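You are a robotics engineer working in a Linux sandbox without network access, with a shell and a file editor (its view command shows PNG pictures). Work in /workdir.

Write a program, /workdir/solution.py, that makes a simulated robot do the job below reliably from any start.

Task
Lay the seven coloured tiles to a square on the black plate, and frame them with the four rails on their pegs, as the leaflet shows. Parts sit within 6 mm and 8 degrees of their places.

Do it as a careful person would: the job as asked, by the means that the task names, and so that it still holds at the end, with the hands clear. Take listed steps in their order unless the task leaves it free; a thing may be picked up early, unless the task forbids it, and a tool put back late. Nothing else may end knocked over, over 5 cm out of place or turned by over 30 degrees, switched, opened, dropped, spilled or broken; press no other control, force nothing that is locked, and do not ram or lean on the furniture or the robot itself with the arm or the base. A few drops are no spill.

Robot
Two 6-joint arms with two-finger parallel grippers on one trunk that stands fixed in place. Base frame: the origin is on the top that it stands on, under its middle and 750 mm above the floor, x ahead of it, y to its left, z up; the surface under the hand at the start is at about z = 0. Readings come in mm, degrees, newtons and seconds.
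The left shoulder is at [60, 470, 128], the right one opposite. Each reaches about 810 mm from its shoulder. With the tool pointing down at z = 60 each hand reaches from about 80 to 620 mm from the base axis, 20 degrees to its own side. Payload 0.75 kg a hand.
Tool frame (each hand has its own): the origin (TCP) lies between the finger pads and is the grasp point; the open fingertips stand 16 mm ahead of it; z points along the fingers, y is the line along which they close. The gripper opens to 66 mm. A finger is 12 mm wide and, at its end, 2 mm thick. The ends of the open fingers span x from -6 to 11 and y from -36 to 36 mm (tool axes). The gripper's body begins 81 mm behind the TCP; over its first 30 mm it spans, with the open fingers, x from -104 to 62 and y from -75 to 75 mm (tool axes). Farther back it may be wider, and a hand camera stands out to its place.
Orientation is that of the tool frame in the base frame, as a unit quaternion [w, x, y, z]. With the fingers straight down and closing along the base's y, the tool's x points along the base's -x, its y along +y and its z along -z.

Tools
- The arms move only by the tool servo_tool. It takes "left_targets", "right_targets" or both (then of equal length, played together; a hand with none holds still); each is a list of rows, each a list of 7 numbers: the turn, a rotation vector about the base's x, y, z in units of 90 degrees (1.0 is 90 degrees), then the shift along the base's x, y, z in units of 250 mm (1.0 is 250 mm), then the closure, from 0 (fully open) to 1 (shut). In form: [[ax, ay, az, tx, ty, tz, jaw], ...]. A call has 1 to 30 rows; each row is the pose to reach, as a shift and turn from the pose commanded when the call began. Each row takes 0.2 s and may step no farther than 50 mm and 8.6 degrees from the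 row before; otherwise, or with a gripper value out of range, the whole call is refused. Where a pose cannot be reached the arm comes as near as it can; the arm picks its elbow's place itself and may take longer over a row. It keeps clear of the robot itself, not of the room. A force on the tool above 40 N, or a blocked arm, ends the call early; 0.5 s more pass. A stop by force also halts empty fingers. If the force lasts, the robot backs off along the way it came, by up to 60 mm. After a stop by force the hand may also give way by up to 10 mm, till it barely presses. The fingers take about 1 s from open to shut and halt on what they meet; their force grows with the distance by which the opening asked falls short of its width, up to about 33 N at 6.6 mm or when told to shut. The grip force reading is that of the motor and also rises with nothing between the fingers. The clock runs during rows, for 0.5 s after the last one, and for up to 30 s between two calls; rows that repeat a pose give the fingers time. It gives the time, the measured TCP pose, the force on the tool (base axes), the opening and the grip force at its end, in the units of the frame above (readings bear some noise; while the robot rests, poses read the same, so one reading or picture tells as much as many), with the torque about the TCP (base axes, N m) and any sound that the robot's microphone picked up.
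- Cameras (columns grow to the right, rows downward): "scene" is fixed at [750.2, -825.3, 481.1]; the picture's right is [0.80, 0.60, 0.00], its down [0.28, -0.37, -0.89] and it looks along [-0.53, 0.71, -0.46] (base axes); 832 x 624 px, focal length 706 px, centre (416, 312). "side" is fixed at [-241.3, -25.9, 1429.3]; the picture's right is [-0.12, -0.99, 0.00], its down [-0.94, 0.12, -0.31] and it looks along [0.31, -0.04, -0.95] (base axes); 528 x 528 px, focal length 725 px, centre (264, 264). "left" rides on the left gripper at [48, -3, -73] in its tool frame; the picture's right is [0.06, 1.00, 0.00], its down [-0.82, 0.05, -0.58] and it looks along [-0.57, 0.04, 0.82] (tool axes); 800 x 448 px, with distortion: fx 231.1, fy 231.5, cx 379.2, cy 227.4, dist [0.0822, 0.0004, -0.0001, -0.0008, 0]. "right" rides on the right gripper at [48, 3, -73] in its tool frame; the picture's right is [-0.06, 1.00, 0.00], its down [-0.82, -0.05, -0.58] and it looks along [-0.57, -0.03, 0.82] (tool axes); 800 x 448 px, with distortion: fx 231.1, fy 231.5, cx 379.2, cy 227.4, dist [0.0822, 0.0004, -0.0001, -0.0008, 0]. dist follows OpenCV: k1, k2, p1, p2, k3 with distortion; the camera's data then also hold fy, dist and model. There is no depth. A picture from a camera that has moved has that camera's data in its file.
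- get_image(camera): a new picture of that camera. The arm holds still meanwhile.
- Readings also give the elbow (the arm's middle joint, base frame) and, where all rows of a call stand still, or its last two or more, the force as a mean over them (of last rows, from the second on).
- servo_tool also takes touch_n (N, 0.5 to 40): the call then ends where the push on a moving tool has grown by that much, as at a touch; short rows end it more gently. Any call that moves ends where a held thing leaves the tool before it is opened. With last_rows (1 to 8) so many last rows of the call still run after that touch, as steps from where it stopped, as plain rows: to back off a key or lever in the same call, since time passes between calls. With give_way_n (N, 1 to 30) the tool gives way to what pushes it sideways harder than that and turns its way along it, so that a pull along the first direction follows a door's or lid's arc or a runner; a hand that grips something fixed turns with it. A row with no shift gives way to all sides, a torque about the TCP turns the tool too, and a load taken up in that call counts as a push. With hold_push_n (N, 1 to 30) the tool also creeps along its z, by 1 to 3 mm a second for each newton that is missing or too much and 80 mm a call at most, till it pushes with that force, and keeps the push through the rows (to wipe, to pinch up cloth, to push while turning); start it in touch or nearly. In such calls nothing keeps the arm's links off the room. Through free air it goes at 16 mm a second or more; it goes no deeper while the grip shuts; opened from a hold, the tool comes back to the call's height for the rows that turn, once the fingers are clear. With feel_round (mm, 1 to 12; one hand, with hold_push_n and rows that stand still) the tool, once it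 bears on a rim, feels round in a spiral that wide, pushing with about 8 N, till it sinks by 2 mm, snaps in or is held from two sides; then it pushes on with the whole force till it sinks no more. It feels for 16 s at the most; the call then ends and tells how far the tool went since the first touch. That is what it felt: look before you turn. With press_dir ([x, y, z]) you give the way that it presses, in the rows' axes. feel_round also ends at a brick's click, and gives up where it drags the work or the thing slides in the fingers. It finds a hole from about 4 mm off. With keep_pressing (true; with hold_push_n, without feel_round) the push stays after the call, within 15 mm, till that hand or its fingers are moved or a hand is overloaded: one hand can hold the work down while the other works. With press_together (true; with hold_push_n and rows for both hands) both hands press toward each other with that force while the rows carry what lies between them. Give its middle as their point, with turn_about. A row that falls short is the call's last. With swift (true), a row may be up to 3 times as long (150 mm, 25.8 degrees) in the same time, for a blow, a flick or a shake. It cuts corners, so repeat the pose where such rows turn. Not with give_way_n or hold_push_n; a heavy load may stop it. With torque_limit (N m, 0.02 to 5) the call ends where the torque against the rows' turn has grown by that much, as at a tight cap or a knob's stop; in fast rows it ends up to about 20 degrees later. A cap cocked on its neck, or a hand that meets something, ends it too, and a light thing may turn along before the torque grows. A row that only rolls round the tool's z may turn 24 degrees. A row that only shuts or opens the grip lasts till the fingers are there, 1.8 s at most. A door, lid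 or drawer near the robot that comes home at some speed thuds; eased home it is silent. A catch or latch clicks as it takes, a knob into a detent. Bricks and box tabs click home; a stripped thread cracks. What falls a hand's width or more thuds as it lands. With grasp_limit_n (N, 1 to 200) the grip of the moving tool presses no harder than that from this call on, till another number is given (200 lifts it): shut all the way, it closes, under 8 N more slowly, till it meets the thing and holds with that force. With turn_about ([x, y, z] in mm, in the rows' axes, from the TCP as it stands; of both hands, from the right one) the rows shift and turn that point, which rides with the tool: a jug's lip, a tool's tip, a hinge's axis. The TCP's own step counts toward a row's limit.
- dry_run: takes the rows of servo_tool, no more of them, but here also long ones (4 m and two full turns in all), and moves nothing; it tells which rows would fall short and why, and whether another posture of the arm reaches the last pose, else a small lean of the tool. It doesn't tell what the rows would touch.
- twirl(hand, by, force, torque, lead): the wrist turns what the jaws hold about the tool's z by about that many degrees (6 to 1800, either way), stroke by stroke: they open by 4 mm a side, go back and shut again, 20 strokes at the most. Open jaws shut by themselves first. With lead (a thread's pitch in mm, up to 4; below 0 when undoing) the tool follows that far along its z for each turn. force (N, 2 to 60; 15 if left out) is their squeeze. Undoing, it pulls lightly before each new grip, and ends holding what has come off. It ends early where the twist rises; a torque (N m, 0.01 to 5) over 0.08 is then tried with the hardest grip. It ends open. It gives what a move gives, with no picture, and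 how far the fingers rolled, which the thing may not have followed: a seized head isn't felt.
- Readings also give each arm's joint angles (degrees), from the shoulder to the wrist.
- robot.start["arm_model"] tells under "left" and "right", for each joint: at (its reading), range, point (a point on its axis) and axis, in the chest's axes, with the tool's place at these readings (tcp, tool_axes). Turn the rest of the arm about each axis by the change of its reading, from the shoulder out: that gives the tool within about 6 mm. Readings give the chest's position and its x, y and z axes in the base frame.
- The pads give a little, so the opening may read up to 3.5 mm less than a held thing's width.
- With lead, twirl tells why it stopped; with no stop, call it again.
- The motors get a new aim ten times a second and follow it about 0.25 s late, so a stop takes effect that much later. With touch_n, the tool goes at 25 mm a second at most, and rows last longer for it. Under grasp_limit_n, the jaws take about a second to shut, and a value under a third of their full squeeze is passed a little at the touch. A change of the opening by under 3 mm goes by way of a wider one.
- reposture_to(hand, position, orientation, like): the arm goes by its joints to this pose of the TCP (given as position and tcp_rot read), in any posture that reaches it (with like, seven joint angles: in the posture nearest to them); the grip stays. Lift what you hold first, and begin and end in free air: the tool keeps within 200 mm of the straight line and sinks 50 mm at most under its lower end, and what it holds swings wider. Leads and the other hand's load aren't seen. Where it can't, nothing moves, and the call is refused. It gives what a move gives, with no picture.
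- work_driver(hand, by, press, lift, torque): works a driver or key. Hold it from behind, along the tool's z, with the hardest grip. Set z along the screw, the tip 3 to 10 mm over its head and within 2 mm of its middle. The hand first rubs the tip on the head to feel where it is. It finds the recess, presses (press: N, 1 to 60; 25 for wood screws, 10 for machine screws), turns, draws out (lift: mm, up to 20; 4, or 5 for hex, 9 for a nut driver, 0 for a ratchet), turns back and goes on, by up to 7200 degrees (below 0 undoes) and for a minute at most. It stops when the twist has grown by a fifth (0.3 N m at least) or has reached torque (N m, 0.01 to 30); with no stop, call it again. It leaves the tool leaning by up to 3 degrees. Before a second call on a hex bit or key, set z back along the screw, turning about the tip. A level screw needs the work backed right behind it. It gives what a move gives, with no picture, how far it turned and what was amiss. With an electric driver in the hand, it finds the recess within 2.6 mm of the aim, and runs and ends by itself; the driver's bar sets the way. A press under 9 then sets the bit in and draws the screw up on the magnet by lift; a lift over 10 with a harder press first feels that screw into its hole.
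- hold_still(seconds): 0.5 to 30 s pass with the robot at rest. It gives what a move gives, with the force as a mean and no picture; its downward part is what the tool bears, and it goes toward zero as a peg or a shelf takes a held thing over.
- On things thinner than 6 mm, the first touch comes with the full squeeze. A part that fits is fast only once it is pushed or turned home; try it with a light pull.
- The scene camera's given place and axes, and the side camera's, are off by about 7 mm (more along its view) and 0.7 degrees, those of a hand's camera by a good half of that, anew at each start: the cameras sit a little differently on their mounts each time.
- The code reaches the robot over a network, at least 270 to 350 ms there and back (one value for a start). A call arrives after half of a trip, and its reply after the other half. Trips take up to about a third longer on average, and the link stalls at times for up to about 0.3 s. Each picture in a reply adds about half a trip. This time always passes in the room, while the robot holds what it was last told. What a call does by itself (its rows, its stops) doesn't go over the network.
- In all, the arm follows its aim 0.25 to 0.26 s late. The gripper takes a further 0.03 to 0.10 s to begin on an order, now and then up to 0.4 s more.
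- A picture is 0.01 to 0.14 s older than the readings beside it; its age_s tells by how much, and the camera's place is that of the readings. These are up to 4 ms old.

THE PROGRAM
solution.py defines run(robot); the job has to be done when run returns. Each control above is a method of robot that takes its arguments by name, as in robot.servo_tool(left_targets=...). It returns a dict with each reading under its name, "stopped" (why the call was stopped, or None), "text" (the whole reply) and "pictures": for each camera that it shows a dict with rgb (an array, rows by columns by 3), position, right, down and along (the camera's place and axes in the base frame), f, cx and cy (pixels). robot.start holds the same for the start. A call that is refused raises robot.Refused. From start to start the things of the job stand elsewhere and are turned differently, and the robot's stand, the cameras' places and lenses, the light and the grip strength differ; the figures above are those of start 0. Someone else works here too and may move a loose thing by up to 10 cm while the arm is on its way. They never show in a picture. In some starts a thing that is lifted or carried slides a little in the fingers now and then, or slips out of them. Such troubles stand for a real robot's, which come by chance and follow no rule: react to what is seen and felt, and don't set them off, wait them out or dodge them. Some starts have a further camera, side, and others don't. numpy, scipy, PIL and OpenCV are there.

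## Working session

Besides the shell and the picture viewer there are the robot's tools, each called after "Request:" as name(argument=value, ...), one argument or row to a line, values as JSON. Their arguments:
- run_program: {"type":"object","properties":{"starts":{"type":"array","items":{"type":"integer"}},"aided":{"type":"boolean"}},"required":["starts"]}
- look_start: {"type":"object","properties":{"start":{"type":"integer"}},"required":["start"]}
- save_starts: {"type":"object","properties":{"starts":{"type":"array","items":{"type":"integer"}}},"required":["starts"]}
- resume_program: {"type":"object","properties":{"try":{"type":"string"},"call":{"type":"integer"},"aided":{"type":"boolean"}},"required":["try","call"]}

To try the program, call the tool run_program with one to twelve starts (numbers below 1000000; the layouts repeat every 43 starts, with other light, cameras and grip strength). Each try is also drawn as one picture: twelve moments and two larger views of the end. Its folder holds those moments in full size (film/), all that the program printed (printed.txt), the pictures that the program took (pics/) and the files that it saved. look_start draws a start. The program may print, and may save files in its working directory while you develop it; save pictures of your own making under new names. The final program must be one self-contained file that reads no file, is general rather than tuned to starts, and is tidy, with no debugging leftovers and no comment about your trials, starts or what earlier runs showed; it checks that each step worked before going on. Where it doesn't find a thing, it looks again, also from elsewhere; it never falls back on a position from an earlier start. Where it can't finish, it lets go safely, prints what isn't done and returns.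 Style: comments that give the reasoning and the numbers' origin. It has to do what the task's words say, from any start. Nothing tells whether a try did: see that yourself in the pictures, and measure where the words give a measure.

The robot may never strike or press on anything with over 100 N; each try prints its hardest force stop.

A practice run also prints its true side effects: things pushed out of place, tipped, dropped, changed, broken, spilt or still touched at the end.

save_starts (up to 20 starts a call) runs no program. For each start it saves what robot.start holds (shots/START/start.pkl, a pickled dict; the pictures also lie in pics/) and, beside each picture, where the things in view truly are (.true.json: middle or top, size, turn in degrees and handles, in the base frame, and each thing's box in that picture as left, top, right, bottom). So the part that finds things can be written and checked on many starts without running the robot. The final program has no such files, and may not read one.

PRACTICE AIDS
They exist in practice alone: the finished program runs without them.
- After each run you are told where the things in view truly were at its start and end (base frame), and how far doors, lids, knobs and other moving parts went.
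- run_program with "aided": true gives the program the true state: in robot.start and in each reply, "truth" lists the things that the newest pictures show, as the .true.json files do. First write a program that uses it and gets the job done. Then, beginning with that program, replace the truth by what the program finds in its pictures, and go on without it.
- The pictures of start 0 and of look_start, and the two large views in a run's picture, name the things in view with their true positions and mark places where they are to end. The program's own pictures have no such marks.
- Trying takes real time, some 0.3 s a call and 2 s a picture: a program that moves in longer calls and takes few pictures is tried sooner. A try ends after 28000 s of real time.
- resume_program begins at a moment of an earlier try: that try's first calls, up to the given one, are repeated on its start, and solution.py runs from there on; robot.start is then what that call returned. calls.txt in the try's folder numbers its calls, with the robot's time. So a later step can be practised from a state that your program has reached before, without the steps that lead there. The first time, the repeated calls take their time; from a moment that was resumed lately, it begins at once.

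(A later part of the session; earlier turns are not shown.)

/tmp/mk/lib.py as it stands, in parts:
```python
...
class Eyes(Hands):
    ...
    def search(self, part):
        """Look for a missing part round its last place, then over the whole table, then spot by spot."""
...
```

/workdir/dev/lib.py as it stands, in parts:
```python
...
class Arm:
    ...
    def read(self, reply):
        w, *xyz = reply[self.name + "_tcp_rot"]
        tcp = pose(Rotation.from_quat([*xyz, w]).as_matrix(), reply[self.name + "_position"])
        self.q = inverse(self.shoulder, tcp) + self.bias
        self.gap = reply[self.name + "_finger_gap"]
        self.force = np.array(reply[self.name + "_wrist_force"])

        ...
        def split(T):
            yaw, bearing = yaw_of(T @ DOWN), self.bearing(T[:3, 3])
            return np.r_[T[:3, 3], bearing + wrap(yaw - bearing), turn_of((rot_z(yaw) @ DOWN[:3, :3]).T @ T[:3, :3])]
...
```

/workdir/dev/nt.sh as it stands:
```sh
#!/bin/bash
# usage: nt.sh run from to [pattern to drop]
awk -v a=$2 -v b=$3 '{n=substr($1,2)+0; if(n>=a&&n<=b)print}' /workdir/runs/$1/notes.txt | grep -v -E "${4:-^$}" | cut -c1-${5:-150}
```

```bash
cd /workdir && dev/nt.sh 034_start25 402 470 "plate|laid " 170; cat dev/show.py
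```

```text
[403]   held red [-0.02 -0.64 -0.63  0.19 -0.   -0.17] 1.0 1.0 gap 30.2
[404] move right [225.93  11.17  61.43] 90.32 1 miss [-2.43 -1.36 -1.31] None
[405]   held red [ 0.04 -0.08  0.16  0.23  0.03 -0.07] 0.96 0.96 gap 30.2
[405]   staging 1.2 [-4.25 14.  ] room 2.5 2.5 0.79
[405]   staging 5.09 [0.5 0. ] room 1.88 4.82 0.51
[405]   staging 7.89 [0.5 0. ] room 1.88 20.0 0.65
[407]   held red [ 0.04 -0.14  0.07  0.14  0.02 -0.1 ] 0.98 0.98 gap 30.2
[407]   staging 1.2 [-4.   13.75] room 2.37 2.53 0.79
[407]   staging 4.99 [0.75 0.  ] room 1.93 4.98 0.48
[407]   staging 7.79 [0.75 0.  ] room 1.93 20.0 0.62
[408]   rehearse [ 0.52 -1.2  -1.32]
[409] TROUBLE the right hand was stopped on its way down: stopped in row 13 (right hand): the held thing left the tool; the commanded pose is now the measured one
[411] TROUBLE the red tile slipped out of the fingers
[414] move right [211.41  11.87 130.  ] 0.0 1 miss [0.28 0.12 0.94] None
[416] move right [226.41  -3.13 130.  ] 90.0 1 miss [-0.78 -0.36 -2.47] None
[417]   measure green [105.4    0.33   0.  ] 28.99 tilt 0.0 0.0 5.87 [ 0.   -0.26  0.  ]
[417]   measure green [105.06   0.91  -0.01] 28.98 tilt 0.01 1.0 0.46 [1.]
[417]   measure red [217.29  14.38  15.7 ] 6.22 tilt 0.04 0.83 0.26 [0.83 0.68 0.68 0.82]
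[417] spot red 0.96 23 False 0.78 [217.29  14.38  18.2 ] 0.04
[418] move right [262.63  28.48 105.  ] 0.0 1 miss [ 1.65 -0.83 -1.77] None
[420] move right [277.63  13.48 105.  ] 90.0 1 miss [-0.87  1.12  1.03] None
[421]   measure pink [320.79  28.2   14.72] 0.35 tilt 0.06 0.91 0.2 [0.91 0.94]
[421]   measure blue [279.08 -14.78  14.44] 0.09 tilt 0.02 0.89 0.2 [0.89 0.92 0.62 0.26]
[421]   measure yellow [308.88  84.25  14.74] 0.71 tilt 0.02 0.97 0.37 [0.97 1.  ]
[421]   measure orange [254.54  26.75  14.63] 0.24 tilt 0.02 1.0 0.21 [1.   1.03]
[421]   measure red [216.91  13.98  18.87] 5.94 tilt 9.42 0.98 0.2 [0.64 0.68 0.72 0.65]
[421]   measure rail [351.16  37.59  14.76] 90.3 tilt 0.07 0.99 0.24 [0.99 1.02]
[421]   measure rail [287.37 -44.98  14.46] 0.52 tilt 0.03 0.98 0.15 [0.98 1.01]
[421]   inspected pink [ 0.5  -0.61  0.72 -0.08] 0.06 False
[421]   inspected blue [ 1.12 -0.6   0.44 -0.35] 0.02 False
[421]   inspected yellow [-0.32  2.2   0.74  0.27] 0.02 False
[421]   inspected orange [-1.77 -1.55  0.63 -0.19] 0.02 False
[421]   inspected red [-12.82   1.97   4.87   5.5 ] 9.42 False
[421]   inspected rail [ 0.2  -0.55  0.76 -0.13] 0.07 False
[421]   inspected rail [ 0.09 -0.13  0.46  0.08] 0.03 False
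[421] TROUBLE the red tile left the proper place
[424] move right [262.63  28.48 105.  ] 0.0 1 miss [ 1.96  0.58 -2.06] None
[426] move right [277.63  13.48 105.  ] 90.0 1 miss [-1.1  -1.92  1.95] None
[427]   measure pink [320.78  28.23  14.6 ] 0.36 tilt 0.07 0.92 0.21 [0.92 0.95]
[427]   measure blue [279.04 -14.78  14.45] 0.1 tilt 0.02 0.87 0.2 [0.87 0.9  0.55 0.86]
[427]   measure yellow [308.85  84.31  14.67] 0.68 tilt 0.02 0.96 0.37 [0.96 0.99]
[427]   measure orange [254.52  26.79  14.43] 0.29 tilt 0.02 0.99 0.21 [0.99 1.02]
[427]   measure rail [351.12  37.6   14.8 ] 90.31 tilt 0.06 1.0 0.24 [1.   1.03]
[427]   measure rail [287.36 -44.96  14.48] 0.51 tilt 0.05 0.96 0.13 [0.96 0.99]
[427]   inspected pink [ 0.48 -0.57  0.6  -0.08] 0.07 False
[427]   inspected blue [ 1.09 -0.6   0.45 -0.34] 0.02 False
[427]   inspected yellow [-0.35  2.26  0.67  0.24] 0.02 False
[427]   inspected orange [-1.78 -1.51  0.43 -0.15] 0.02 False
[427]   inspected rail [ 0.17 -0.54  0.8  -0.13] 0.06 False
[427]   inspected rail [ 0.08 -0.11  0.48  0.07] 0.05 False
[427] KEPT
[428] move right [202.31  14.06  85.  ] 0.0 1 miss [-0.7  -0.64 -0.65] None
[430] move right [217.31  -0.94  85.  ] 90.0 1 miss [-0.69 -0.52  0.29] None
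[431]   measure red [214.63  13.67  22.46] 5.97 tilt 9.97 0.93 0.69 [0.75 0.87 0.57 0.67 0.75]
[431]   measure green [105.06   0.91   0.  ] 28.98 tilt 0.0 0.0 5.87 [ 0.   -0.26  0.  ]
[431]   measure red [216.5   13.51  19.38] 5.86 tilt 10.31 0.97 0.38 [0.85 0.91 0.62 0.72 0.85]
[431]   measure green [105.08   0.84   0.12] 28.98 tilt 0.05 1.0 0.42 [1.]
[431] fetch red right 0.26 0.0
[432] move right [216.82  13.55  76.15] 95.86 1 miss [ 1.77 -0.76 -1.94] None
[433]   measure red [217.02  14.12  18.89] 5.93 tilt 10.61 0.93 0.25 [0.83 0.87 0.59 0.67 0.83]
[435]   measure red [216.96  14.29  18.72] 5.87 tilt 11.32 0.95 0.16 [0.72 0.89 0.61 0.7  0.83]
[436]   rehearse [ 0.53  0.57 -1.83]
[437]   rehearse [ 0.01 -0.43  0.19]
[438]   land [ 0.23 -0.77  0.77] force [-2.1 -4.9 -1.8]
[440]   closed 0.0 31.6
[441] TROUBLE the fingers did not close on the red tile
[444] move right [264.87  21.84 105.  ] 30.0 1 miss [ 0.64  0.78 -0.97] None
[446] move right [285.36  16.35 105.  ] 120.0 1 miss [-0.49  1.06 -0.84] None
[447]   measure pink [321.02  27.62  14.53] 0.24 tilt 0.05 0.98 0.21 [0.98 1.01]
[447]   measure blue [279.23 -15.34  14.48] -0.02 tilt 0.02 1.0 0.2 [1.   1.03]
[447]   measure yellow [309.1   83.85  14.61] 0.58 tilt 0.02 0.94 0.42 [0.94 0.97]
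[447]   measure orange [255.33  26.51  14.48] 1.44 tilt 0.01 0.99 0.22 [0.99 1.02]
[447]   measure rail [351.43  37.13  14.6 ] 90.29 tilt 0.02 1.0 0.22 [1.   1.03]
[447]   measure rail [287.46 -45.44  14.55] 0.31 tilt 0.01 0.97 0.17 [0.97 1.  ]
[447]   inspected pink [ 0.56 -0.69  0.53 -0.09] 0.05 False
[447]   inspected blue [ 1.19 -0.74  0.48 -0.36] 0.02 False
[447]   inspected yellow [-0.36  2.27  0.61  0.25] 0.02 False
[447]   inspected orange [-1.13 -1.42  0.48  1.1 ] 0.01 False
[447]   inspected rail [ 0.29 -0.46  0.6  -0.04] 0.02 False
[447]   inspected rail [ 0.14 -0.16  0.55 -0.03] 0.01 False
[447] KEPT
[448] move right [202.45  14.35  85.  ] 0.0 1 miss [ 0.66 -2.46  2.88] None
[450] move right [217.45  -0.65  85.  ] 90.0 1 miss [-1.56  0.07 -0.4 ] None
[451]   measure red [227.16  16.74  14.9 ] 7.61 tilt 0.04 0.87 0.38 [0.34 0.77 0.64 0.6  0.87]
[451]   measure green [105.09   0.84   0.  ] 28.98 tilt 0.0 0.0 5.87 [ 0.   -0.26  0.  ]
[451]   measure red [227.66  16.91  14.31] 7.74 tilt 0.01 0.97 0.28 [0.97]
[451]   measure green [105.25   1.04   0.  ] 28.96 tilt 0.02 1.0 0.42 [1.]
[451] relocate red right 22.92 1.85 to [ 177.5 -107.5    0. ] 60.0
[452] move right [226.72  23.84  71.11] 97.74 1 miss [ 0.32 -0.87 -1.89] None
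[453]   measure red [227.83  16.6   14.24] 7.77 tilt 0.01 0.85 0.22 [0.85 0.54 0.83]
[455]   measure red [227.78  16.86  14.24] 7.77 tilt 0.02 0.85 0.17 [0.85 0.59 0.85]
[456]   rehearse [-1.58 -0.48  1.7 ]
[457]   rehearse [ 0.42  0.66 -0.02]
[458]   land [-0.03  1.96  4.27] force [-2.8 -7.6 -0.9]
[459]   rehearse [-0.37  0.51 -0.91]
[460]   land [0.26 0.71 5.28] force [-0.7 -2.7 -0.4]
[461]   rehearse [ 1.26 -0.38  0.39]
[462]   rehearse [-0.46  0.36 -0.52]
[463]   land [0.44 1.14 4.19] force [0.4 1.8 3. ]
[465]   closed 0.0 31.6
[466] TROUBLE the fingers did not close on the red tile
[469] move right [262.79  28.06 105.  ] 0.0 1 miss [ 0.15  0.4  -2.22] None
# usage: show.py run i j k ...  (call numbers of pictures; negative = from the end)
from u import *
L=log(sys.argv[1]);P=[i for i,e in enumerate(L) if e[0]=='get_image']
idx=[P[int(a)] if int(a)<0 else min(P,key=lambda p:abs(p-int(a))) for a in sys.argv[2:]];print(idx)
sheet([pic(L[i])['rgb'][:330,130:630] for i in idx],min(3,len(idx)),1)
```

```bash
cd /workdir && python3 dev/show.py 034_start25 419 421 435 445 451 455 ; dev/nt.sh 034_start25 470 612 "plate|laid |inspected|measure (pink|blue|rail|green)|move" 150 | head -90
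```

```text
[419, 421, 435, 445, 451, 455]
[472]   measure yellow [309.07  83.8   14.69] 0.67 tilt 0.02 0.94 0.38 [0.94 0.97]
[472]   measure orange [257.3   30.22  14.6 ] 1.4 tilt 0.01 1.0 0.22 [1.   1.03]
[472] nudge orange 0 right 0.24 0.0 at -1.5 from [0.86 2.28 0.6  1.06]
[476]   rehearse [-0.73  0.09  0.85]
[477]   land [ 0.39 -0.5   0.96] force [-3.4 -6.1 -3.2]
[479]   pushed 14.6 15.0 height 4.66 gave [ 0.34  0.89 -0.6 ] force [ 4.2 10.3  0.3]
[485]   measure yellow [309.    84.16  14.64] 0.66 tilt 0.02 0.94 0.38 [0.94 0.97]
[485]   measure orange [255.11  27.28  14.34] 4.64 tilt 0.01 0.96 0.23 [0.96 0.99]
[485] KEPT
[489]   measure red [228.85  16.49  14.57] 6.34 tilt 0.03 0.9 0.33 [0.88 0.61 0.9 ]
[489]   measure red [229.19  16.92  14.43] 6.25 tilt 0.0 0.88 0.28 [0.88 0.64 0.88]
[489] relocate red right 24.35 0.35 to [ 177.5 -107.5    0. ] 60.0
[491]   measure red [229.13  16.63  14.23] 6.34 tilt 0.01 0.87 0.21 [0.87 0.57 0.87]
[493]   measure red [229.27  16.68  14.  ] 6.33 tilt 0.01 0.82 0.18 [0.82 0.56 0.82]
[494]   rehearse [-0.27 -0.47 -0.57]
[495]   land [0.22 1.88 6.1 ] force [-1.2 -3.7  2.3]
[496]   rehearse [-0.01  0.08 -0.38]
[497]   land [0.17 1.52 6.01] force [-1.1 -3.1  3.1]
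[498]   rehearse [-0.65 -0.66 -0.07]
[499]   land [0.78 1.81 6.11] force [-2.9 -7.9 -0.5]
[500]   rehearse [1.32 0.07 0.23]
[501]   rehearse [-0.22  0.38  0.22]
[502]   land [-0.56  1.92  6.1 ] force [-1.9 -5.   0.4]
[504]   closed 0.0 31.6
[505] TROUBLE the fingers did not close on the red tile
[511]   measure yellow [309.16  84.5   14.64] 0.66 tilt 0.02 0.94 0.37 [0.94 0.97]
[511]   measure orange [258.05  35.08  14.71] 4.57 tilt 0.01 1.0 0.22 [1.   0.03]
[511] nudge orange 0 right 0.48 0.0 at -3.0 from [1.59 6.42 0.71 4.26]
[515]   rehearse [ 0.72  0.56 -0.19]
[516]   land [-0.39 -0.21  2.91] force [-1.2 -2.7 -0.1]
[517]   rehearse [-0.91 -0.12  1.2 ]
[518]   rehearse [-0.15  1.4   2.48]
[519]   rehearse [ 0.55 -0.14 -3.89]
[520]   land [0.01 0.09 0.51] force [-2.1 -3.9 -2.3]
[522]   pushed 21.09 21.0 height 3.42 gave [0.33 0.77 0.1 ] force [ 4.2 10.   0.2]
[528]   measure yellow [309.11  84.45  14.68] 0.64 tilt 0.02 0.96 0.38 [0.96 0.99]
[528]   measure orange [253.09  29.57  14.51] 4.65 tilt 0.04 1.0 0.22 [0.7  1.03]
[528] KEPT
[532]   measure red [227.49  16.02  14.87] 4.79 tilt 0.05 0.98 0.31 [0.98]
[532]   measure red [227.77  16.53  14.42] 4.79 tilt 0.02 1.0 0.27 [1.]
[532] relocate red right 24.35 0.35 to [ 177.5 -107.5    0. ] 60.0
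[534]   measure red [227.95  16.14  14.3 ] 4.83 tilt 0.01 0.92 0.24 [0.92 0.66 0.92]
[536]   measure red [227.98  16.38  14.29] 4.72 tilt 0.02 0.87 0.21 [0.87 0.61 0.87]
[537]   rehearse [ 0.26  1.43 -0.82]
[538]   rehearse [-1.23 -1.06  0.1 ]
[539]   land [0.33 0.92 5.19] force [-0.1  0.4  2.4]
[540]   rehearse [-0.23  0.24  1.7 ]
[541]   rehearse [-0.02 -1.39 -2.  ]
[542]   rehearse [-0.44  0.15 -0.71]
[543]   land [0.35 1.59 4.88] force [-0.8 -2.4  2.4]
[545]   closed 0.0 31.6
[546] TROUBLE the fingers did not close on the red tile
[552]   measure yellow [309.32  84.27  14.64] 0.67 tilt 0.03 0.93 0.38 [0.93 0.96]
[552]   measure orange [258.22  28.4   14.29] 3.83 tilt 0.01 0.13 1.0 [ 0.01  0.08 -0.13  0.13]
[554]   measure orange [256.61  26.91  14.39] 4.22 tilt 0.0 0.11 0.85 [0.11 0.09 0.   0.07]
[557]   measure orange [255.19  25.07  14.22] 4.34 tilt 0.01 0.1 1.1 [0.1  0.1  0.02 0.08]
[557] KEPT
[561]   measure red [240.82  19.49  14.93] 0.24 tilt 0.04 0.58 0.43 [0.02 0.26 0.28]
[561]   measure red [233.12  12.02  13.96] 0.41 tilt 0.33 0.3 5.04 [0.   0.24 0.  ]
[563] relocate red left 24.35 0.35 to [140. 105.   0.] 30.0
[565]   measure red [240.67  18.11  14.5 ] 0.07 tilt 0.01 0.72 0.27 [-0.23  0.17  0.42]
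[567]   measure red [240.49  18.39  14.57] -0.09 tilt 1.45 0.67 0.27 [0.37 0.61 0.61 0.37]
[568]   rehearse [-0.17  0.57 -0.14]
[569]   land [ 1.64 -1.44  5.55] force [ 1.8 -4.6  7. ]
[570]   rehearse [-0.64 -1.04 -0.01]
[571]   rehearse [1.54 1.28 0.52]
[572]   rehearse [-1.12 -0.34  0.5 ]
[573]   land [ 1.44 -1.02  5.33] force [ 1.6 -4.4  7. ]
[575]   closed 0.0 31.6
[576] TROUBLE the fingers did not close on the red tile
[578] relocate red left 24.35 0.35 to [140. 105.   0.] 30.0
[580]   measure red [240.96  17.88  13.96] 0.88 tilt 0.08 0.17 5.09 [-0.13  0.11  0.11  0.11 -0.13]
[580] TROUBLE the red tile is no longer where it was
[587]   measure red [253.81  31.27  16.38] -0.21 tilt 1.17 0.94 0.25 [0.64 0.88 0.88 0.88 0.64]
[587] spot red 0.72 23 False 0.67 [253.76  31.28  18.88] 1.17
[587] relocate red right 2.03 2.0 to [ 177.5 -107.5    0. ] 60.0
[590]   measure red [253.45  31.74  14.39] 0.33 tilt 0.03 1.0 0.29 [0.7  0.94 0.94 0.94 0.7 ]
[590] TROUBLE seen from close by, the red tile needs another grasp
[592] relocate red right 4.13 3.35 to [ 177.5 -107.5    0. ] 60.0
[594]   measure red [253.6   31.55  14.36] 0.31 tilt 0.14 0.92 0.32 [0.62 0.86 0.84 0.62]
[596]   measure red [253.84  31.43  14.34] 0.32 tilt 0.18 0.87 0.3 [0.57 0.81 0.79 0.57]
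[597]   rehearse [-1.93 -0.22 -0.12]
[598]   rehearse [ 0.02  1.05 -1.73]
[599]   rehearse [ 0.49 -0.63 -0.12]
[600]   land [0.46 1.04 5.66] force [0.8 4.5 3.3]
[601]   rehearse [-0.29 -0.08 -1.53]
[602]   rehearse [-0.03 -0.1   3.08]
[603]   rehearse [-0.34 -0.16  1.17]
[604]   land [0.32 2.42 5.55] force [2.  8.8 6.2]
[605]   rehearse [ 0.23 -0.2  -2.12]
```

View /workdir/v/a.png

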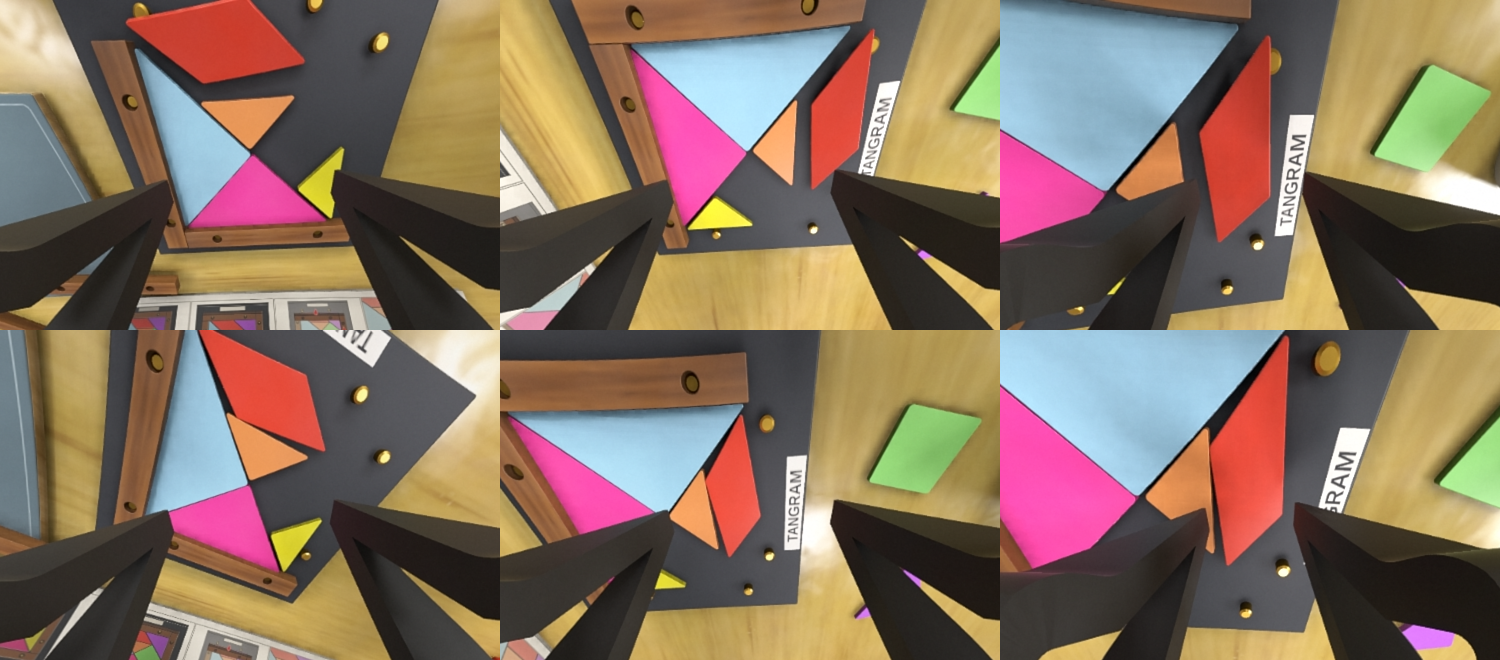

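```bash
cd /workdir && cat > dev/slips.py <<'E'
import glob,re,sys
for d in sorted(glob.glob('runs/0[2-9]*')):
    if int(d[5:8])<int(sys.argv[1]): continue
    try: L=open(d+'/notes.txt').read().split('\n')
    except: continue
    for i,l in enumerate(L):
        m=re.search(r'TROUBLE (?:the (\w+) tile|a (rail)) slipped',l)
        if m:
            n=m.group(1) or m.group(2)
            mv=[x for x in L[:i] if ' move ' in x][-1]
            out=[]
            for x in L[i+1:]:
                if re.search(rf'spot {n}|inspected {n}' if n!='rail' else 'spot rail',x) and len(out)<2: out.append(x.split('] ',1)[1].strip())
                if re.search(rf'(fetch|relocate|nudge|rake) {n}|turn over',x): out.append(x.split('] ',1)[1][:40]);break
                if 'KEPT' in x and any('inspected' in o for o in out):break
            print(d[5:],l.split(']')[0][1:],'down' if 'way down' in L[i-1] else '',' | '.join(out)[:210])
E
python3 dev/slips.py 25; sed -n '/^class Part/,/^def /p' src/p5_parts.py
```

```text
025_start13 212  spot blue 0.65 [301.88 128.51   8.02] 0.32 | relocate blue left 0.0 0.0 to [227.5  67
025_start13 404 down spot yellow 0.88 [ 140.84 -118.48    3.04] 0.01 | fetch yellow right 0.0 0.0
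025_start13 462  spot orange 0.92 [174.2   67.76   3.49] 0.02 | fetch orange right 0.73 0.0
025_start13 485  spot orange 0.9 [183.14  71.56   2.39] 0.02 | fetch orange right 0.0 0.0
025_start13 802  spot rail 0.75 [ 366.81 -455.7     7.65] 89.86 | fetch rail right 0.0 0.0
025_start13 829  spot rail 0.7 [ 336.97 -388.12   15.43] 0.09 | fetch rail right 1.0 1.0
025_start13 946  spot rail 0.83 [ 265.65 -310.95   16.9 ] 0.03 | fetch rail right 1.89 0.0
025_start13 985 down spot rail 0.83 [ 412.55 -306.57   16.96] 0.06 | relocate rail right 2.03 0.0 to [ 415. -
025_start13 1547  spot rail 0.59 [ 475.1  -408.21    5.31] 0.03 | fetch rail right 2.5 1.0
025_start18 564 down spot green 0.59 [319.71  71.86  20.82] 5.34 | nudge green 0 left 0.28 1.2 at 3.0 from 
025_start18 733 down spot rail 0.69 [381.21 -94.09  15.97] 7.27 | fetch rail right 2.0 0.0
025_start18 910 down spot rail 0.82 [ 456.3  -187.07   17.71] 0.08 | fetch rail right 4.01 0.0
025_start18 940  spot rail 0.62 [ 430.52 -173.17   19.8 ] 88.99 | relocate rail right 0.0 0.0 to [ 486.02 
025_start3 203  spot blue 0.93 [286.71 256.62   3.52] 0.03 | fetch blue left 0.0 0.0
025_start3 354  spot blue 0.74 [279.2    6.35  24.97] 8.41 | fetch blue left 0.0 0.0
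025_start3 461  spot blue 0.75 [240.38  65.54  18.36] 0.04 | relocate blue left 1.5 1.5 to [227.5 167
025_start7 629  spot yellow 0.7 [394.4  130.07  20.32] 5.54 | relocate yellow left 7.71 4.5 to [377.5 
025_start7 971  spot rail 0.22 [294.59 -17.4    6.  ] 0.0 | relocate rail left 4.19 1.0 to [177.5 -5
028_start13 18  
030_start131 234  spot blue 0.92 0.73 [363.38 282.29   2.09] 0.06 | fetch blue left 0.0 0.0
030_start131 398  
030_start136 299 down spot yellow 0.66 0.59 [342.23 140.1   17.95] 0.03 | relocate yellow left 2.0 2.0 to [365. 20
030_start136 572 down spot green 0.66 0.89 [318.37 108.58  17.19] 0.01 | inspected green [-3.9   1.57  0.47  1.91] 0.04 False
030_start136 727 down spot rail 0.38 0.32 [306.77 129.4   29.35] 4.83
030_start142 168 down spot pink 0.85 0.99 [308.8  -65.2   17.52] 0.04 | nudge pink 0 right 0.24 0.0 at 0.0 from 
030_start142 550 down spot red 0.73 0.89 [226.38 -91.02  17.38] 0.02 | inspected red [-3.61  0.42  0.59  0.07] 0.05 False
030_start152 410 down 
030_start163 192  spot blue 0.78 0.59 [281.44  89.55   5.08] 6.71 | relocate blue left 0.74 0.0 to [165. -70
034_start25 411 down spot red 0.96 23 False 0.78 [217.29  14.38  18.2 ] 0.04 | inspected red [-12.82   1.97   4.87   5.5 ] 9.42 False
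034_start26 205 down spot pink 0.92 5 False 0.76 [382.81 241.9    3.3 ] 0.06 | fetch pink left 0.0 0.0
034_start30 317  spot orange 0.92 5 False 0.66 [270.73 309.01   3.07] 0.04 | fetch orange left 1.95 1.5
034_start30 349 down spot orange 0.71 23 False 0.78 [301.54 107.2   20.11] 4.38 | inspected orange [ -9.14 -18.62   4.5    2.26] 6.37 False | relocate orange left 0.0 0.0 to [190. 13
034_start30 466  spot red 0.88 5 False 0.7 [221.91  -7.18   2.93] 0.02 | fetch red left 0.0 0.0
034_start30 490  spot red 0.91 5 False 0.75 [237.7    5.42   2.84] 0.05 | rake red left 0.57 0.0 [44.  -0.   0.8] 
034_start32 117 down spot rail 0.82 29 False 0.81 [367.78 -17.6   20.81] 0.02 | relocate rail right 0.98 0.0 to [202.5 -
034_start32 466  spot green 0.92 11 False 0.75 [211.17  24.11   9.05] 9.26 | fetch green left 0.0 0.0
034_start39 85  spot rail 0.76 11 False 0.69 [401.5   27.07   5.64] 0.1 | fetch rail right 2.33 0.0
034_start39 165  spot pink 0.83 5 False 0.8 [128.16 207.42   7.02] 6.52 | fetch pink left 0.0 0.0
034_start39 411  spot orange 0.95 5 False 0.73 [372.05 263.04   3.08] 0.03 | fetch orange left 0.67 0.0
034_start39 513 down spot red 0.71 23 True 0.72 [253.92  30.42  23.55] 1.8 | relocate red left 0.0 0.0 to [240. 155. 
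class Part(Body):
    """A tile or rail. Its frame lies under its centre of area; folds is its number of like turns."""

    def __init__(self, name):
        self.name, self.is_rail = name, name == "rail"
        self.laid = False       # whether it has been brought to its place on the plate
        self.last = None        # while it is missing: where it was last seen or held ...
        self.hint = None        # ... and where the latest pictures show something like it
        self.missed = 0         # how often in a row the fingers have closed without it; they then go lower
        self.folds = {"green": 4, "red": 2, "rail": 2}.get(name, 1)
        self.home = RAIL_HOMES[0] if self.is_rail else flat(*32.0 * np.mean(TILES[name], axis=0), z=PLATE_TOP)
        self.shape(False)

    def shape(self, flipped):
        """Set up the geometry. Only the red parallelogram differs from its mirror image."""
        super().__init__(outline_of(self.name, flipped), RAIL_HEIGHT if self.is_rail else TILE_HEIGHT)
        self.flipped = flipped
        if not self.is_rail:
            # The corners are rounded, which matters where a tip comes near a peg.
            sides = unit(np.roll(self.outline, -1, axis=0) - self.outline)
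            blunt = np.vstack([self.outline + 1.5 * sides, self.outline - 1.5 * np.roll(sides, 1, axis=0)])
            self.corners = np.vstack([at_height(blunt, 0), at_height(blunt, TILE_HEIGHT)])
        # Points along the edges, each with the two faces that meet there; faces -2 and -1 are top and bottom.
        edges = []
        for i, (a, b) in enumerate(zip(self.outline, np.roll(self.outline, -1, axis=0))):
            length = norm(b - a)
            for t in np.linspace(3.5, length - 3.5, int(np.clip(length / 3.5, 3, 20))) / length:
                edges += [((*(a + t * (b - a)), z), (i, face)) for z, face in ((self.height, -2), (0, -1))]
            if self.is_rail:
                edges += [((*b, z), (i, (i + 1) % 4)) for z in (3, 6, 9)]
        self.edge_points, self.edge_faces = map(np.array, zip(*edges))
        self.samples = self.edge_points[self.edge_faces[:, 1] == -2, :2]
        self.grasps = grasps_of(self)

    def __str__(self):
        return "a rail" if self.is_rail else f"the {self.name} tile"

    def lose(self, near=None):
        self.last, self.hint = self.middle if near is None else near, None
        self.T, self.laid = None, False

    def alike(self, T):
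        """All poses in which the part covers the same place."""
        return [T @ flat(0, 0, k * 2 * np.pi / self.folds) for k in range(self.folds)]

    def rolled(self, T, angle):
        middle = flat(0, 0, 0, self.height / 2)
        return T @ middle @ pose(rot_x(angle)) @ inv(middle)

    def resting(self, T, floor, roll):
        """The part level on a floor about where it is at T; a rail may be rolled about its length."""
        x, y, _ = apply(T, (0, 0, self.height / 2))
        T = self.rolled(flat(x, y, yaw_of(T)), roll)
        return raised(T, floor - apply(T, self.corners)[:, 2].min())


def part_sightings(shot, part, T, reach, bodies, lifted):
```

```bash
cd /workdir && for s in 20 26 27 31 37; do echo == $s; grep -n TROUBLE runs/034_start$s/notes.txt | cut -c1-120; done; for s in 12 20 25 26 27 28 30 31 32 37 39 41; do echo -n "$s: "; awk '/fetch rail/{if(n)printf "%s%d ", a, n; n=0; a=substr($4,1,1)} /entry/{n++} END{print a n}' runs/034_start$s/notes.txt; done
```

```text
== 20
295:[233] TROUBLE the fingers did not close on the blue tile
== 26
215:[203] TROUBLE the left hand was stopped on its way down: stopped in row 10 (left hand): the held thing left the tool
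216:[205] TROUBLE the pink tile slipped out of the fingers
1428:[679] TROUBLE the tiles do not close up enough for the last rails
== 27
1723:[720] TROUBLE a rail does not go onto its pegs
== 31
1426:[663] TROUBLE a rail does not go onto its pegs
== 37
514:[312] TROUBLE the yellow tile has slid too far in the fingers
553:[331] TROUBLE seen from close by, the yellow tile needs another grasp
1662:[692] TROUBLE seen from close by, a rail needs another grasp
12: r1 r5 r1 r1
20: l1 r2 l1 r2
25: r1 r1
26: l5 r1 l5 l1
27: l1 r1 l1 l12 r3
28: r1 r1 l1 r1
30: l1 l1 l1 l1
31: l1 r3 l1 l12 l5
32: r5 r2 r1 r1 r1
37: r1 r1 r1 l7
39: r1 r1 l1 r1
41: r4 r1 r1 r2
```

```bash
cd /workdir && dev/nt.sh 034_start27 655 790 "plate|laid |measure|rehearse" 150 | cut -c1-120
```

```text
[658]   entry [0. 0.] [-0.53  0.5   0.3 ] [ 0.5 -2.6 -0.4]
[659]   seat 3.0 [-0.43  0.6   3.89] [-1.4  2.7  4.8]
[660]   seat -2.0 [-0.4   0.15  3.69] [-1.1  2.  12.3]
[662]   held rail [ 0.77  0.08  2.12 -0.02  0.35  0.12] 0.94 0.94 gap 16.7
[664]   entry [0. 0.] [-0.65 -0.29 -2.38] [ 1.7 -3.9 -0.2]
[665]   seat 3.0 [-0.44 -0.03  4.24] [ 1.2 -3.8  8.5]
[666]   seat -2.0 [-0.56 -0.48  3.11] [-0.6  0.9 16.3]
[668]   held rail [ 0.96  0.09  2.8   0.    1.67 -0.  ] 0.94 0.94 gap 16.7
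[670]   entry [0. 0.] [-0.3  -0.42  0.37] [-0.4 -0.6  0.6]
[671]   seat 3.0 [-0.6   0.21  4.01] [-3.   6.4  6.6]
[672]   seat -2.0 [-0.5   0.11  3.81] [-2.4  4.  14.5]
[674]   held rail [0.71 0.13 3.12 0.01 3.12 0.03] 0.92 0.96 gap 16.7
[677]   entry [0.9 0. ] [-1.38 -0.4   1.25] [-2.3  4.  -0.7]
[679]   held rail [ 0.66  0.12  2.82 -0.02  3.46  0.11] 0.98 0.98 gap 16.7
[681]   entry [0.  0.9] [-0.8  -0.25 -0.  ] [ 0.2 -2.5  0.9]
[682]   seat 3.0 [-0.74 -0.44  4.09] [ 0.1 -0.5 10.2]
[683]   seat -2.0 [-0.65 -0.88  3.81] [-0.8  0.  18.5]
[685]   held rail [ 0.54  0.15  3.37 -0.01  4.39  0.15] 0.91 0.92 gap 16.7
[687]   entry [-0.9  0. ] [0.2  0.06 0.83] [-0.2 -0.2  0.6]
[688]   seat 3.0 [0.1  0.11 4.11] [ 0.  -2.  10.9]
[689]   seat -2.0 [0.14 0.01 3.89] [-2.3  5.7 15.4]
[691]   held rail [ 0.35  0.09  3.31 -0.02  5.52  0.11] 0.94 0.96 gap 16.7
[693]   entry [-0.  -0.9] [-0.95 -0.73  1.58] [-0.2  1.3 -0.4]
[694]   seat 3.0 [-0.59 -1.09  9.34] [-0.4 -1.4 16.6]
[696]   held rail [ 0.54  0.09  2.88 -0.    4.95  0.11] 0.98 0.98 gap 16.7
[698]   entry [1.5 0. ] [-1.09 -2.14  3.44] [-1.3  1.   1.3]
[700]   held rail [0.5  0.07 3.12 0.02 5.04 0.15] 0.96 0.96 gap 16.7
[702]   entry [0.46 1.43] [-0.85 -0.84  0.04] [ 0.5 -0.9  0.6]
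[703]   seat 3.0 [-0.78 -0.93  3.83] [-0.4 -2.8 11.6]
[704]   seat -2.0 [-0.7  -1.37  3.65] [ 0.1 -0.5 17.8]
[706]   held rail [0.29 0.16 3.73 0.   5.97 0.12] 0.91 0.91 gap 16.7
[709]   entry [-1.21  0.88] [-1.07 -0.86  1.62] [ 0.6 -2.2  2.5]
[710]   seat 3.0 [-0.46 -1.45  7.52] [ 0.2 -1.6 16.2]
[712]   held rail [ 0.77  0.14  2.87 -0.01  4.3   0.38] 0.85 0.94 gap 16.7
[714]   entry [-1.21 -0.88] [ 0.35 -0.46  0.81] [-0.8  1.  -0.8]
[715]   seat 3.0 [0.39 0.99 3.42] [-0.8  0.3  8.6]
[716]   seat -2.0 [0.41 0.93 3.1 ] [-1.3  3.1 15.4]
[718]   held rail [ 0.52  0.11  4.08 -0.01  5.73  0.09] 0.96 0.98 gap 16.7
[720]   entry [ 0.46 -1.43] [-1.45 -0.98  1.77] [-1.7  4.9 -0.7]
[720] TROUBLE a rail does not go onto its pegs
[722]   held rail [ 0.62  0.09  3.92 -0.03  5.89  0.12] 0.96 0.98 gap 16.7
[723] move left [202.59  16.57  48.  ] -90.12 1 miss [-0.92 -0.89 -1.25] None
[724]   held rail [0.76 0.01 3.84 0.01 6.1  0.02] 0.94 0.94 gap 16.7
[726]   set down [0.38 1.12 0.64]
[727]   release 5.0 tips [-124.42   -5.56    4.39]
[728]   released 27.7 tips [-125.17   -5.93    4.61]
[731] move left [312.15  25.17 105.  ] 0.0 1 miss [-0.67  0.6  -0.86] None
[734] move left [342.15  25.17 105.  ] 180.0 1 miss [-0.96 -1.07 -1.04] None
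[735]   inspected pink [ 0.62 -0.22  0.55 -0.28] 0.13 False
[735]   inspected blue [ 2.27 -1.25  0.62 -0.35] 0.07 False
[735]   inspected yellow [-2.48 -2.87  0.4  -0.54] 0.01 False
[735]   inspected orange [ 2.64 -1.    0.37 -2.42] 0.01 False
[735]   inspected red [ 0.68 -2.67  0.44 -2.55] 0.03 False
[735]   inspected purple [ 0.69 -0.66  0.34  0.75] 0.06 False
[735]   inspected green [ 2.17  0.5   0.3  -0.14] 0.05 False
[735]   inspected rail [ 0.28  0.19  0.52 -0.08] 0.01 False
[735]   inspected rail [ 0.06 -0.44  0.17 -0.02] 0.03 False
[735]   inspected rail [ 0.29  0.31 -0.05 -0.37] 0.08 False
[735] nudge red 3 left 0.53 1.2 at 9.0 from [ 0.68 -2.67  0.44 -2.55]
[736] move left [257.2   -3.04  61.6 ] -89.51 1 miss [0.04 0.23 6.36] None
[740]   land [ 0.1   0.94 -0.85] force [ 1.6 -4.9 -0.3]
[742]   pushed 9.04 10.1 height 1.35 gave [-0.2 -0.2  0.1] force [ 2.5 -5.9 -0.8]
[745] move left [311.76  23.66 105.  ] 0.0 1 miss [-1.63 -0.43  2.99] None
[748] move left [341.76  23.66 105.  ] 180.0 1 miss [ 0.09 -0.74 -3.25] None
[749]   inspected pink [ 0.67 -0.29  0.56 -0.29] 0.16 False
[749]   inspected blue [ 2.36 -1.34  0.67 -0.26] 0.06 False
[749]   inspected yellow [-2.42 -2.76  0.38 -0.32] 0.01 False
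[749]   inspected orange [ 3.32 -0.6   0.44 -1.44] 0.01 False
[749]   inspected red [ 3.05 -0.9   0.52 -1.03] 0.04 False
[749]   inspected purple [ 0.57 -0.68  0.5   0.85] 0.06 False
[749]   inspected green [ 2.21  0.51  0.31 -0.24] 0.06 False
[749]   inspected rail [ 0.23  0.22  0.52 -0.06] 0.02 False
[749]   inspected rail [ 0.01 -0.43  0.2  -0.07] 0.02 False
[749]   inspected rail [ 0.21  0.28  0.04 -0.44] 0.02 False
[749] overhang [0.39, 1.02, -0.68, -0.88]
[749] KEPT
[749] fetch rail right 0.0 0.0
[750] move left [270. 440. 210.] -45.0 1 miss [ 0.41  2.28 -0.88] None
[751] move right [202.15  17.85  62.  ] 90.18 1 miss [ 0.32 -1.34 -2.49] None
[756]   land [0.41 1.01 0.01] force [ 2.1  8.5 -0.7]
[758]   closed 16.7 18.0
[760]   held rail [ 0.26 -0.08  0.3   0.06 -0.29 -0.08] 0.91 0.89 gap 16.7
[761] move right [253.31  13.58  65.68] 90.65 1 miss [ 3.69 -1.9  -1.85] None
[762]   held rail [ 0.41  0.04  0.52 -0.01  0.01 -0.25] 0.91 0.83 gap 16.7
[764]   held rail [ 0.4   0.07  0.51 -0.    0.04 -0.19] 0.96 0.96 gap 16.7
[766]   entry [0. 0.] [ 0.07 -0.57 -0.12] [-1.6 -5.8 -1.7]
[767]   seat 3.0 [0.41 0.3  8.08] [ 0.2 -2.3 11.3]
[769]   held rail [ 0.29  0.06  0.4   0.01  0.3  -0.03] 0.98 0.98 gap 16.7
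[771]   entry [0. 0.] [-0.21 -0.59 -0.04] [-2.6 -6.  -1.7]
[772]   seat 3.0 [0.41 0.41 7.27] [ -4.4 -13.8   8.3]
[774]   held rail [ 0.19  0.05  0.34  0.    0.75 -0.03] 0.96 0.96 gap 16.7
[778]   entry [0. 0.] [ 0.22 -0.47 -0.4 ] [-1.7 -3.3 -1.2]
[779]   seat 3.0 [ 0.05 -0.6   0.41] [0.4 1.8 2.4]
[780]   seat -2.0 [ 0.05 -0.5   0.32] [-4.7 -8.9  7.6]
[781]   held rail [ 0.19  0.05  0.44 -0.02  0.7  -0.05] 0.92 0.94 gap 16.7
[781]   seated [ 0.19 -1.38  0.84  0.12] 0.06
[782]   release 4.0 tips [-73.23 -10.67  21.84]
[783]   released 25.7 tips [-72.93 -10.67  22.24]
[785] move right [319.57  11.79 105.  ] 60.0 1 miss [ 1.92 -0.88 -2.82] None
[787] move right [ 270. -440.  210.] 45.0 1 miss [-5.51  4.1  -0.13] None
[788] move left [342.07  24.78 105.  ] 180.0 1 miss [-0.84 -0.58  0.07] None
[789]   inspected pink [ 0.72 -0.31  0.75 -0.35] 0.1 False
[789]   inspected blue [ 2.31 -1.34  0.82 -0.27] 0.04 False
[789]   inspected yellow [ 1.11  0.8   0.23 -0.32] 0.01 False
[789]   inspected orange [ 3.29 -0.59  0.55 -1.5 ] 0.03 False
[789]   inspected red [ 3.21 -0.95  0.75 -0.85] 0.04 False
[789]   inspected purple [ 0.56  0.02 -0.2   1.1 ] 0.04 False
[789]   inspected green [ 2.12  0.59  0.15 -0.25] 0.08 False
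[789]   inspected rail [ 0.22  0.25  0.58 -0.11] 0.01 False
[789]   inspected rail [-0.01 -0.29  0.51  0.02] 0.09 False
[789]   inspected rail [-0.26 -0.23  0.27 -0.15] 0.02 False
[789]   inspected rail [ 0.16  0.11  0.49 -0.44] 0.01 False
[789] KEPT
```

```bash
cd /workdir && grep -n -E "overhang|nudge|fetch|pushed" runs/034_start27/notes.txt | tail -24 | cut -c1-140; dev/nt.sh 034_start27 595 657 "plate|laid |measure|rehearse" 150 | cut -c1-120 | grep -E "inspected|entry|seat"; python3 dev/show.py 034_start27 640 643 657 735 749 789
```

```text
873:[445] nudge purple 0 left 0.46 1.2 at -1.5 from [-2.7   4.43  0.69  0.11]
887:[452]   pushed 20.81 21.1 height 3.12 gave [-0.2 -0.1  0.1] force [ 1.6 -2.6 -0.7]
928:[460] nudge purple 1 left 2.61 1.2 at -9.0 from [-3.36 -2.22  0.54  0.13]
942:[467]   pushed 15.86 16.0 height 2.07 gave [-0.  -0.2  0.1] force [-0.5  0.3 -1.9]
983:[474] nudge yellow 0 left 2.61 1.2 at 10.5 from [-0.6   1.76  0.7  -0.04]
998:[482]   pushed 14.97 14.9 height 2.95 gave [-0.7  -0.45  1.25] force [-2.7  3.8 -1.4]
1039:[490] nudge red 3 left 0.4 1.2 at 3.0 from [-0.25 -2.18  0.76 -1.31]
1053:[497]   pushed 10.6 11.0 height 1.87 gave [-1.05 -0.79  0.18] force [ 2.5 -5.  -0.5]
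1094:[504] nudge red 3 left 0.53 1.8 at 9.0 from [ 1.06 -2.66  0.53 -2.6 ]
1108:[511]   pushed 10.5 10.1 height 2.68 gave [-1.44 -0.31 -0.46] force [ 3.9 -9.1 -0.6]
1149:[518] nudge yellow 0 left 2.73 1.8 at 10.5 from [0.97 0.41 0.16 0.24]
1164:[526]   pushed 13.76 14.0 height 3.4 gave [0.32 0.16 0.17] force [-0.5  0.  -0.9]
1205:[534] overhang [0.37, 0.93, -2.1, 0.6]
1231:[553] fetch rail left 0.0 0.0
1346:[582] nudge red 3 left 0.56 1.2 at 6.0 from [ 0.27 -2.28  0.55 -1.82]
1361:[589]   pushed 11.27 11.0 height 2.98 gave [-0.54 -0.8  -0.12] force [ 0.4 -1.2 -2.4]
1406:[596] nudge red 3 left 0.49 1.8 at 13.5 from [ 1.54 -2.59  0.43 -3.11]
1422:[604]   pushed 10.58 11.0 height 2.41 gave [-1.85 -0.98  0.08] force [ 2.9 -5.7 -0.9]
1467:[611] overhang [0.28, 1.05, -0.7, 0.23]
1486:[634] fetch rail left 0.0 0.0
1796:[735] nudge red 3 left 0.53 1.2 at 9.0 from [ 0.68 -2.67  0.44 -2.55]
1811:[742]   pushed 9.04 10.1 height 1.35 gave [-0.2 -0.2  0.1] force [ 2.5 -5.9 -0.8]
1856:[749] overhang [0.39, 1.02, -0.68, -0.88]
1858:[749] fetch rail right 0.0 0.0
[596]   inspected pink [ 1.17 -0.85  0.87 -0.  ] 0.04 False
[596]   inspected blue [ 2.26 -1.34  0.69 -0.16] 0.09 False
[596]   inspected yellow [-2.33 -2.72  0.26 -0.08] 0.01 False
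[596]   inspected orange [ 2.48  0.49  0.4  -1.62] 0.01 False
[596]   inspected red [ 1.54 -2.59  0.43 -3.11] 0.05 False
[596]   inspected purple [ 0.75 -0.87  0.45  0.47] 0.05 False
[596]   inspected green [ 2.02  0.69  0.39 -0.14] 0.06 False
[596]   inspected rail [ 0.23  0.2   0.52 -0.09] 0.01 False
[596]   inspected rail [ 0.02 -0.49  0.21 -0.02] 0.02 False
[596]   inspected rail [ 0.16 -0.01  0.21 -0.04] 0.02 False
[611]   inspected pink [ 0.57 -0.23  0.62 -0.28] 0.12 False
[611]   inspected blue [ 2.27 -1.36  0.73 -0.27] 0.06 False
[611]   inspected yellow [-2.38 -2.62  0.4  -0.07] 0.01 False
[611]   inspected orange [ 2.9   0.17  0.54 -1.79] 0.01 False
[611]   inspected red [ 1.76 -2.3   0.6  -3.25] 0.06 False
[611]   inspected purple [ 0.62 -0.71  0.51  0.86] 0.05 False
[611]   inspected green [2.2  0.55 0.35 0.05] 0.05 False
[611]   inspected rail [ 0.2   0.2   0.55 -0.08] 0.02 False
[611]   inspected rail [ 0.05 -0.48  0.22 -0.02] 0.02 False
[611]   inspected rail [ 0.23  0.27 -0.16  0.02] 0.07 False
[639, 646, 654, 735, 749, 789]
```

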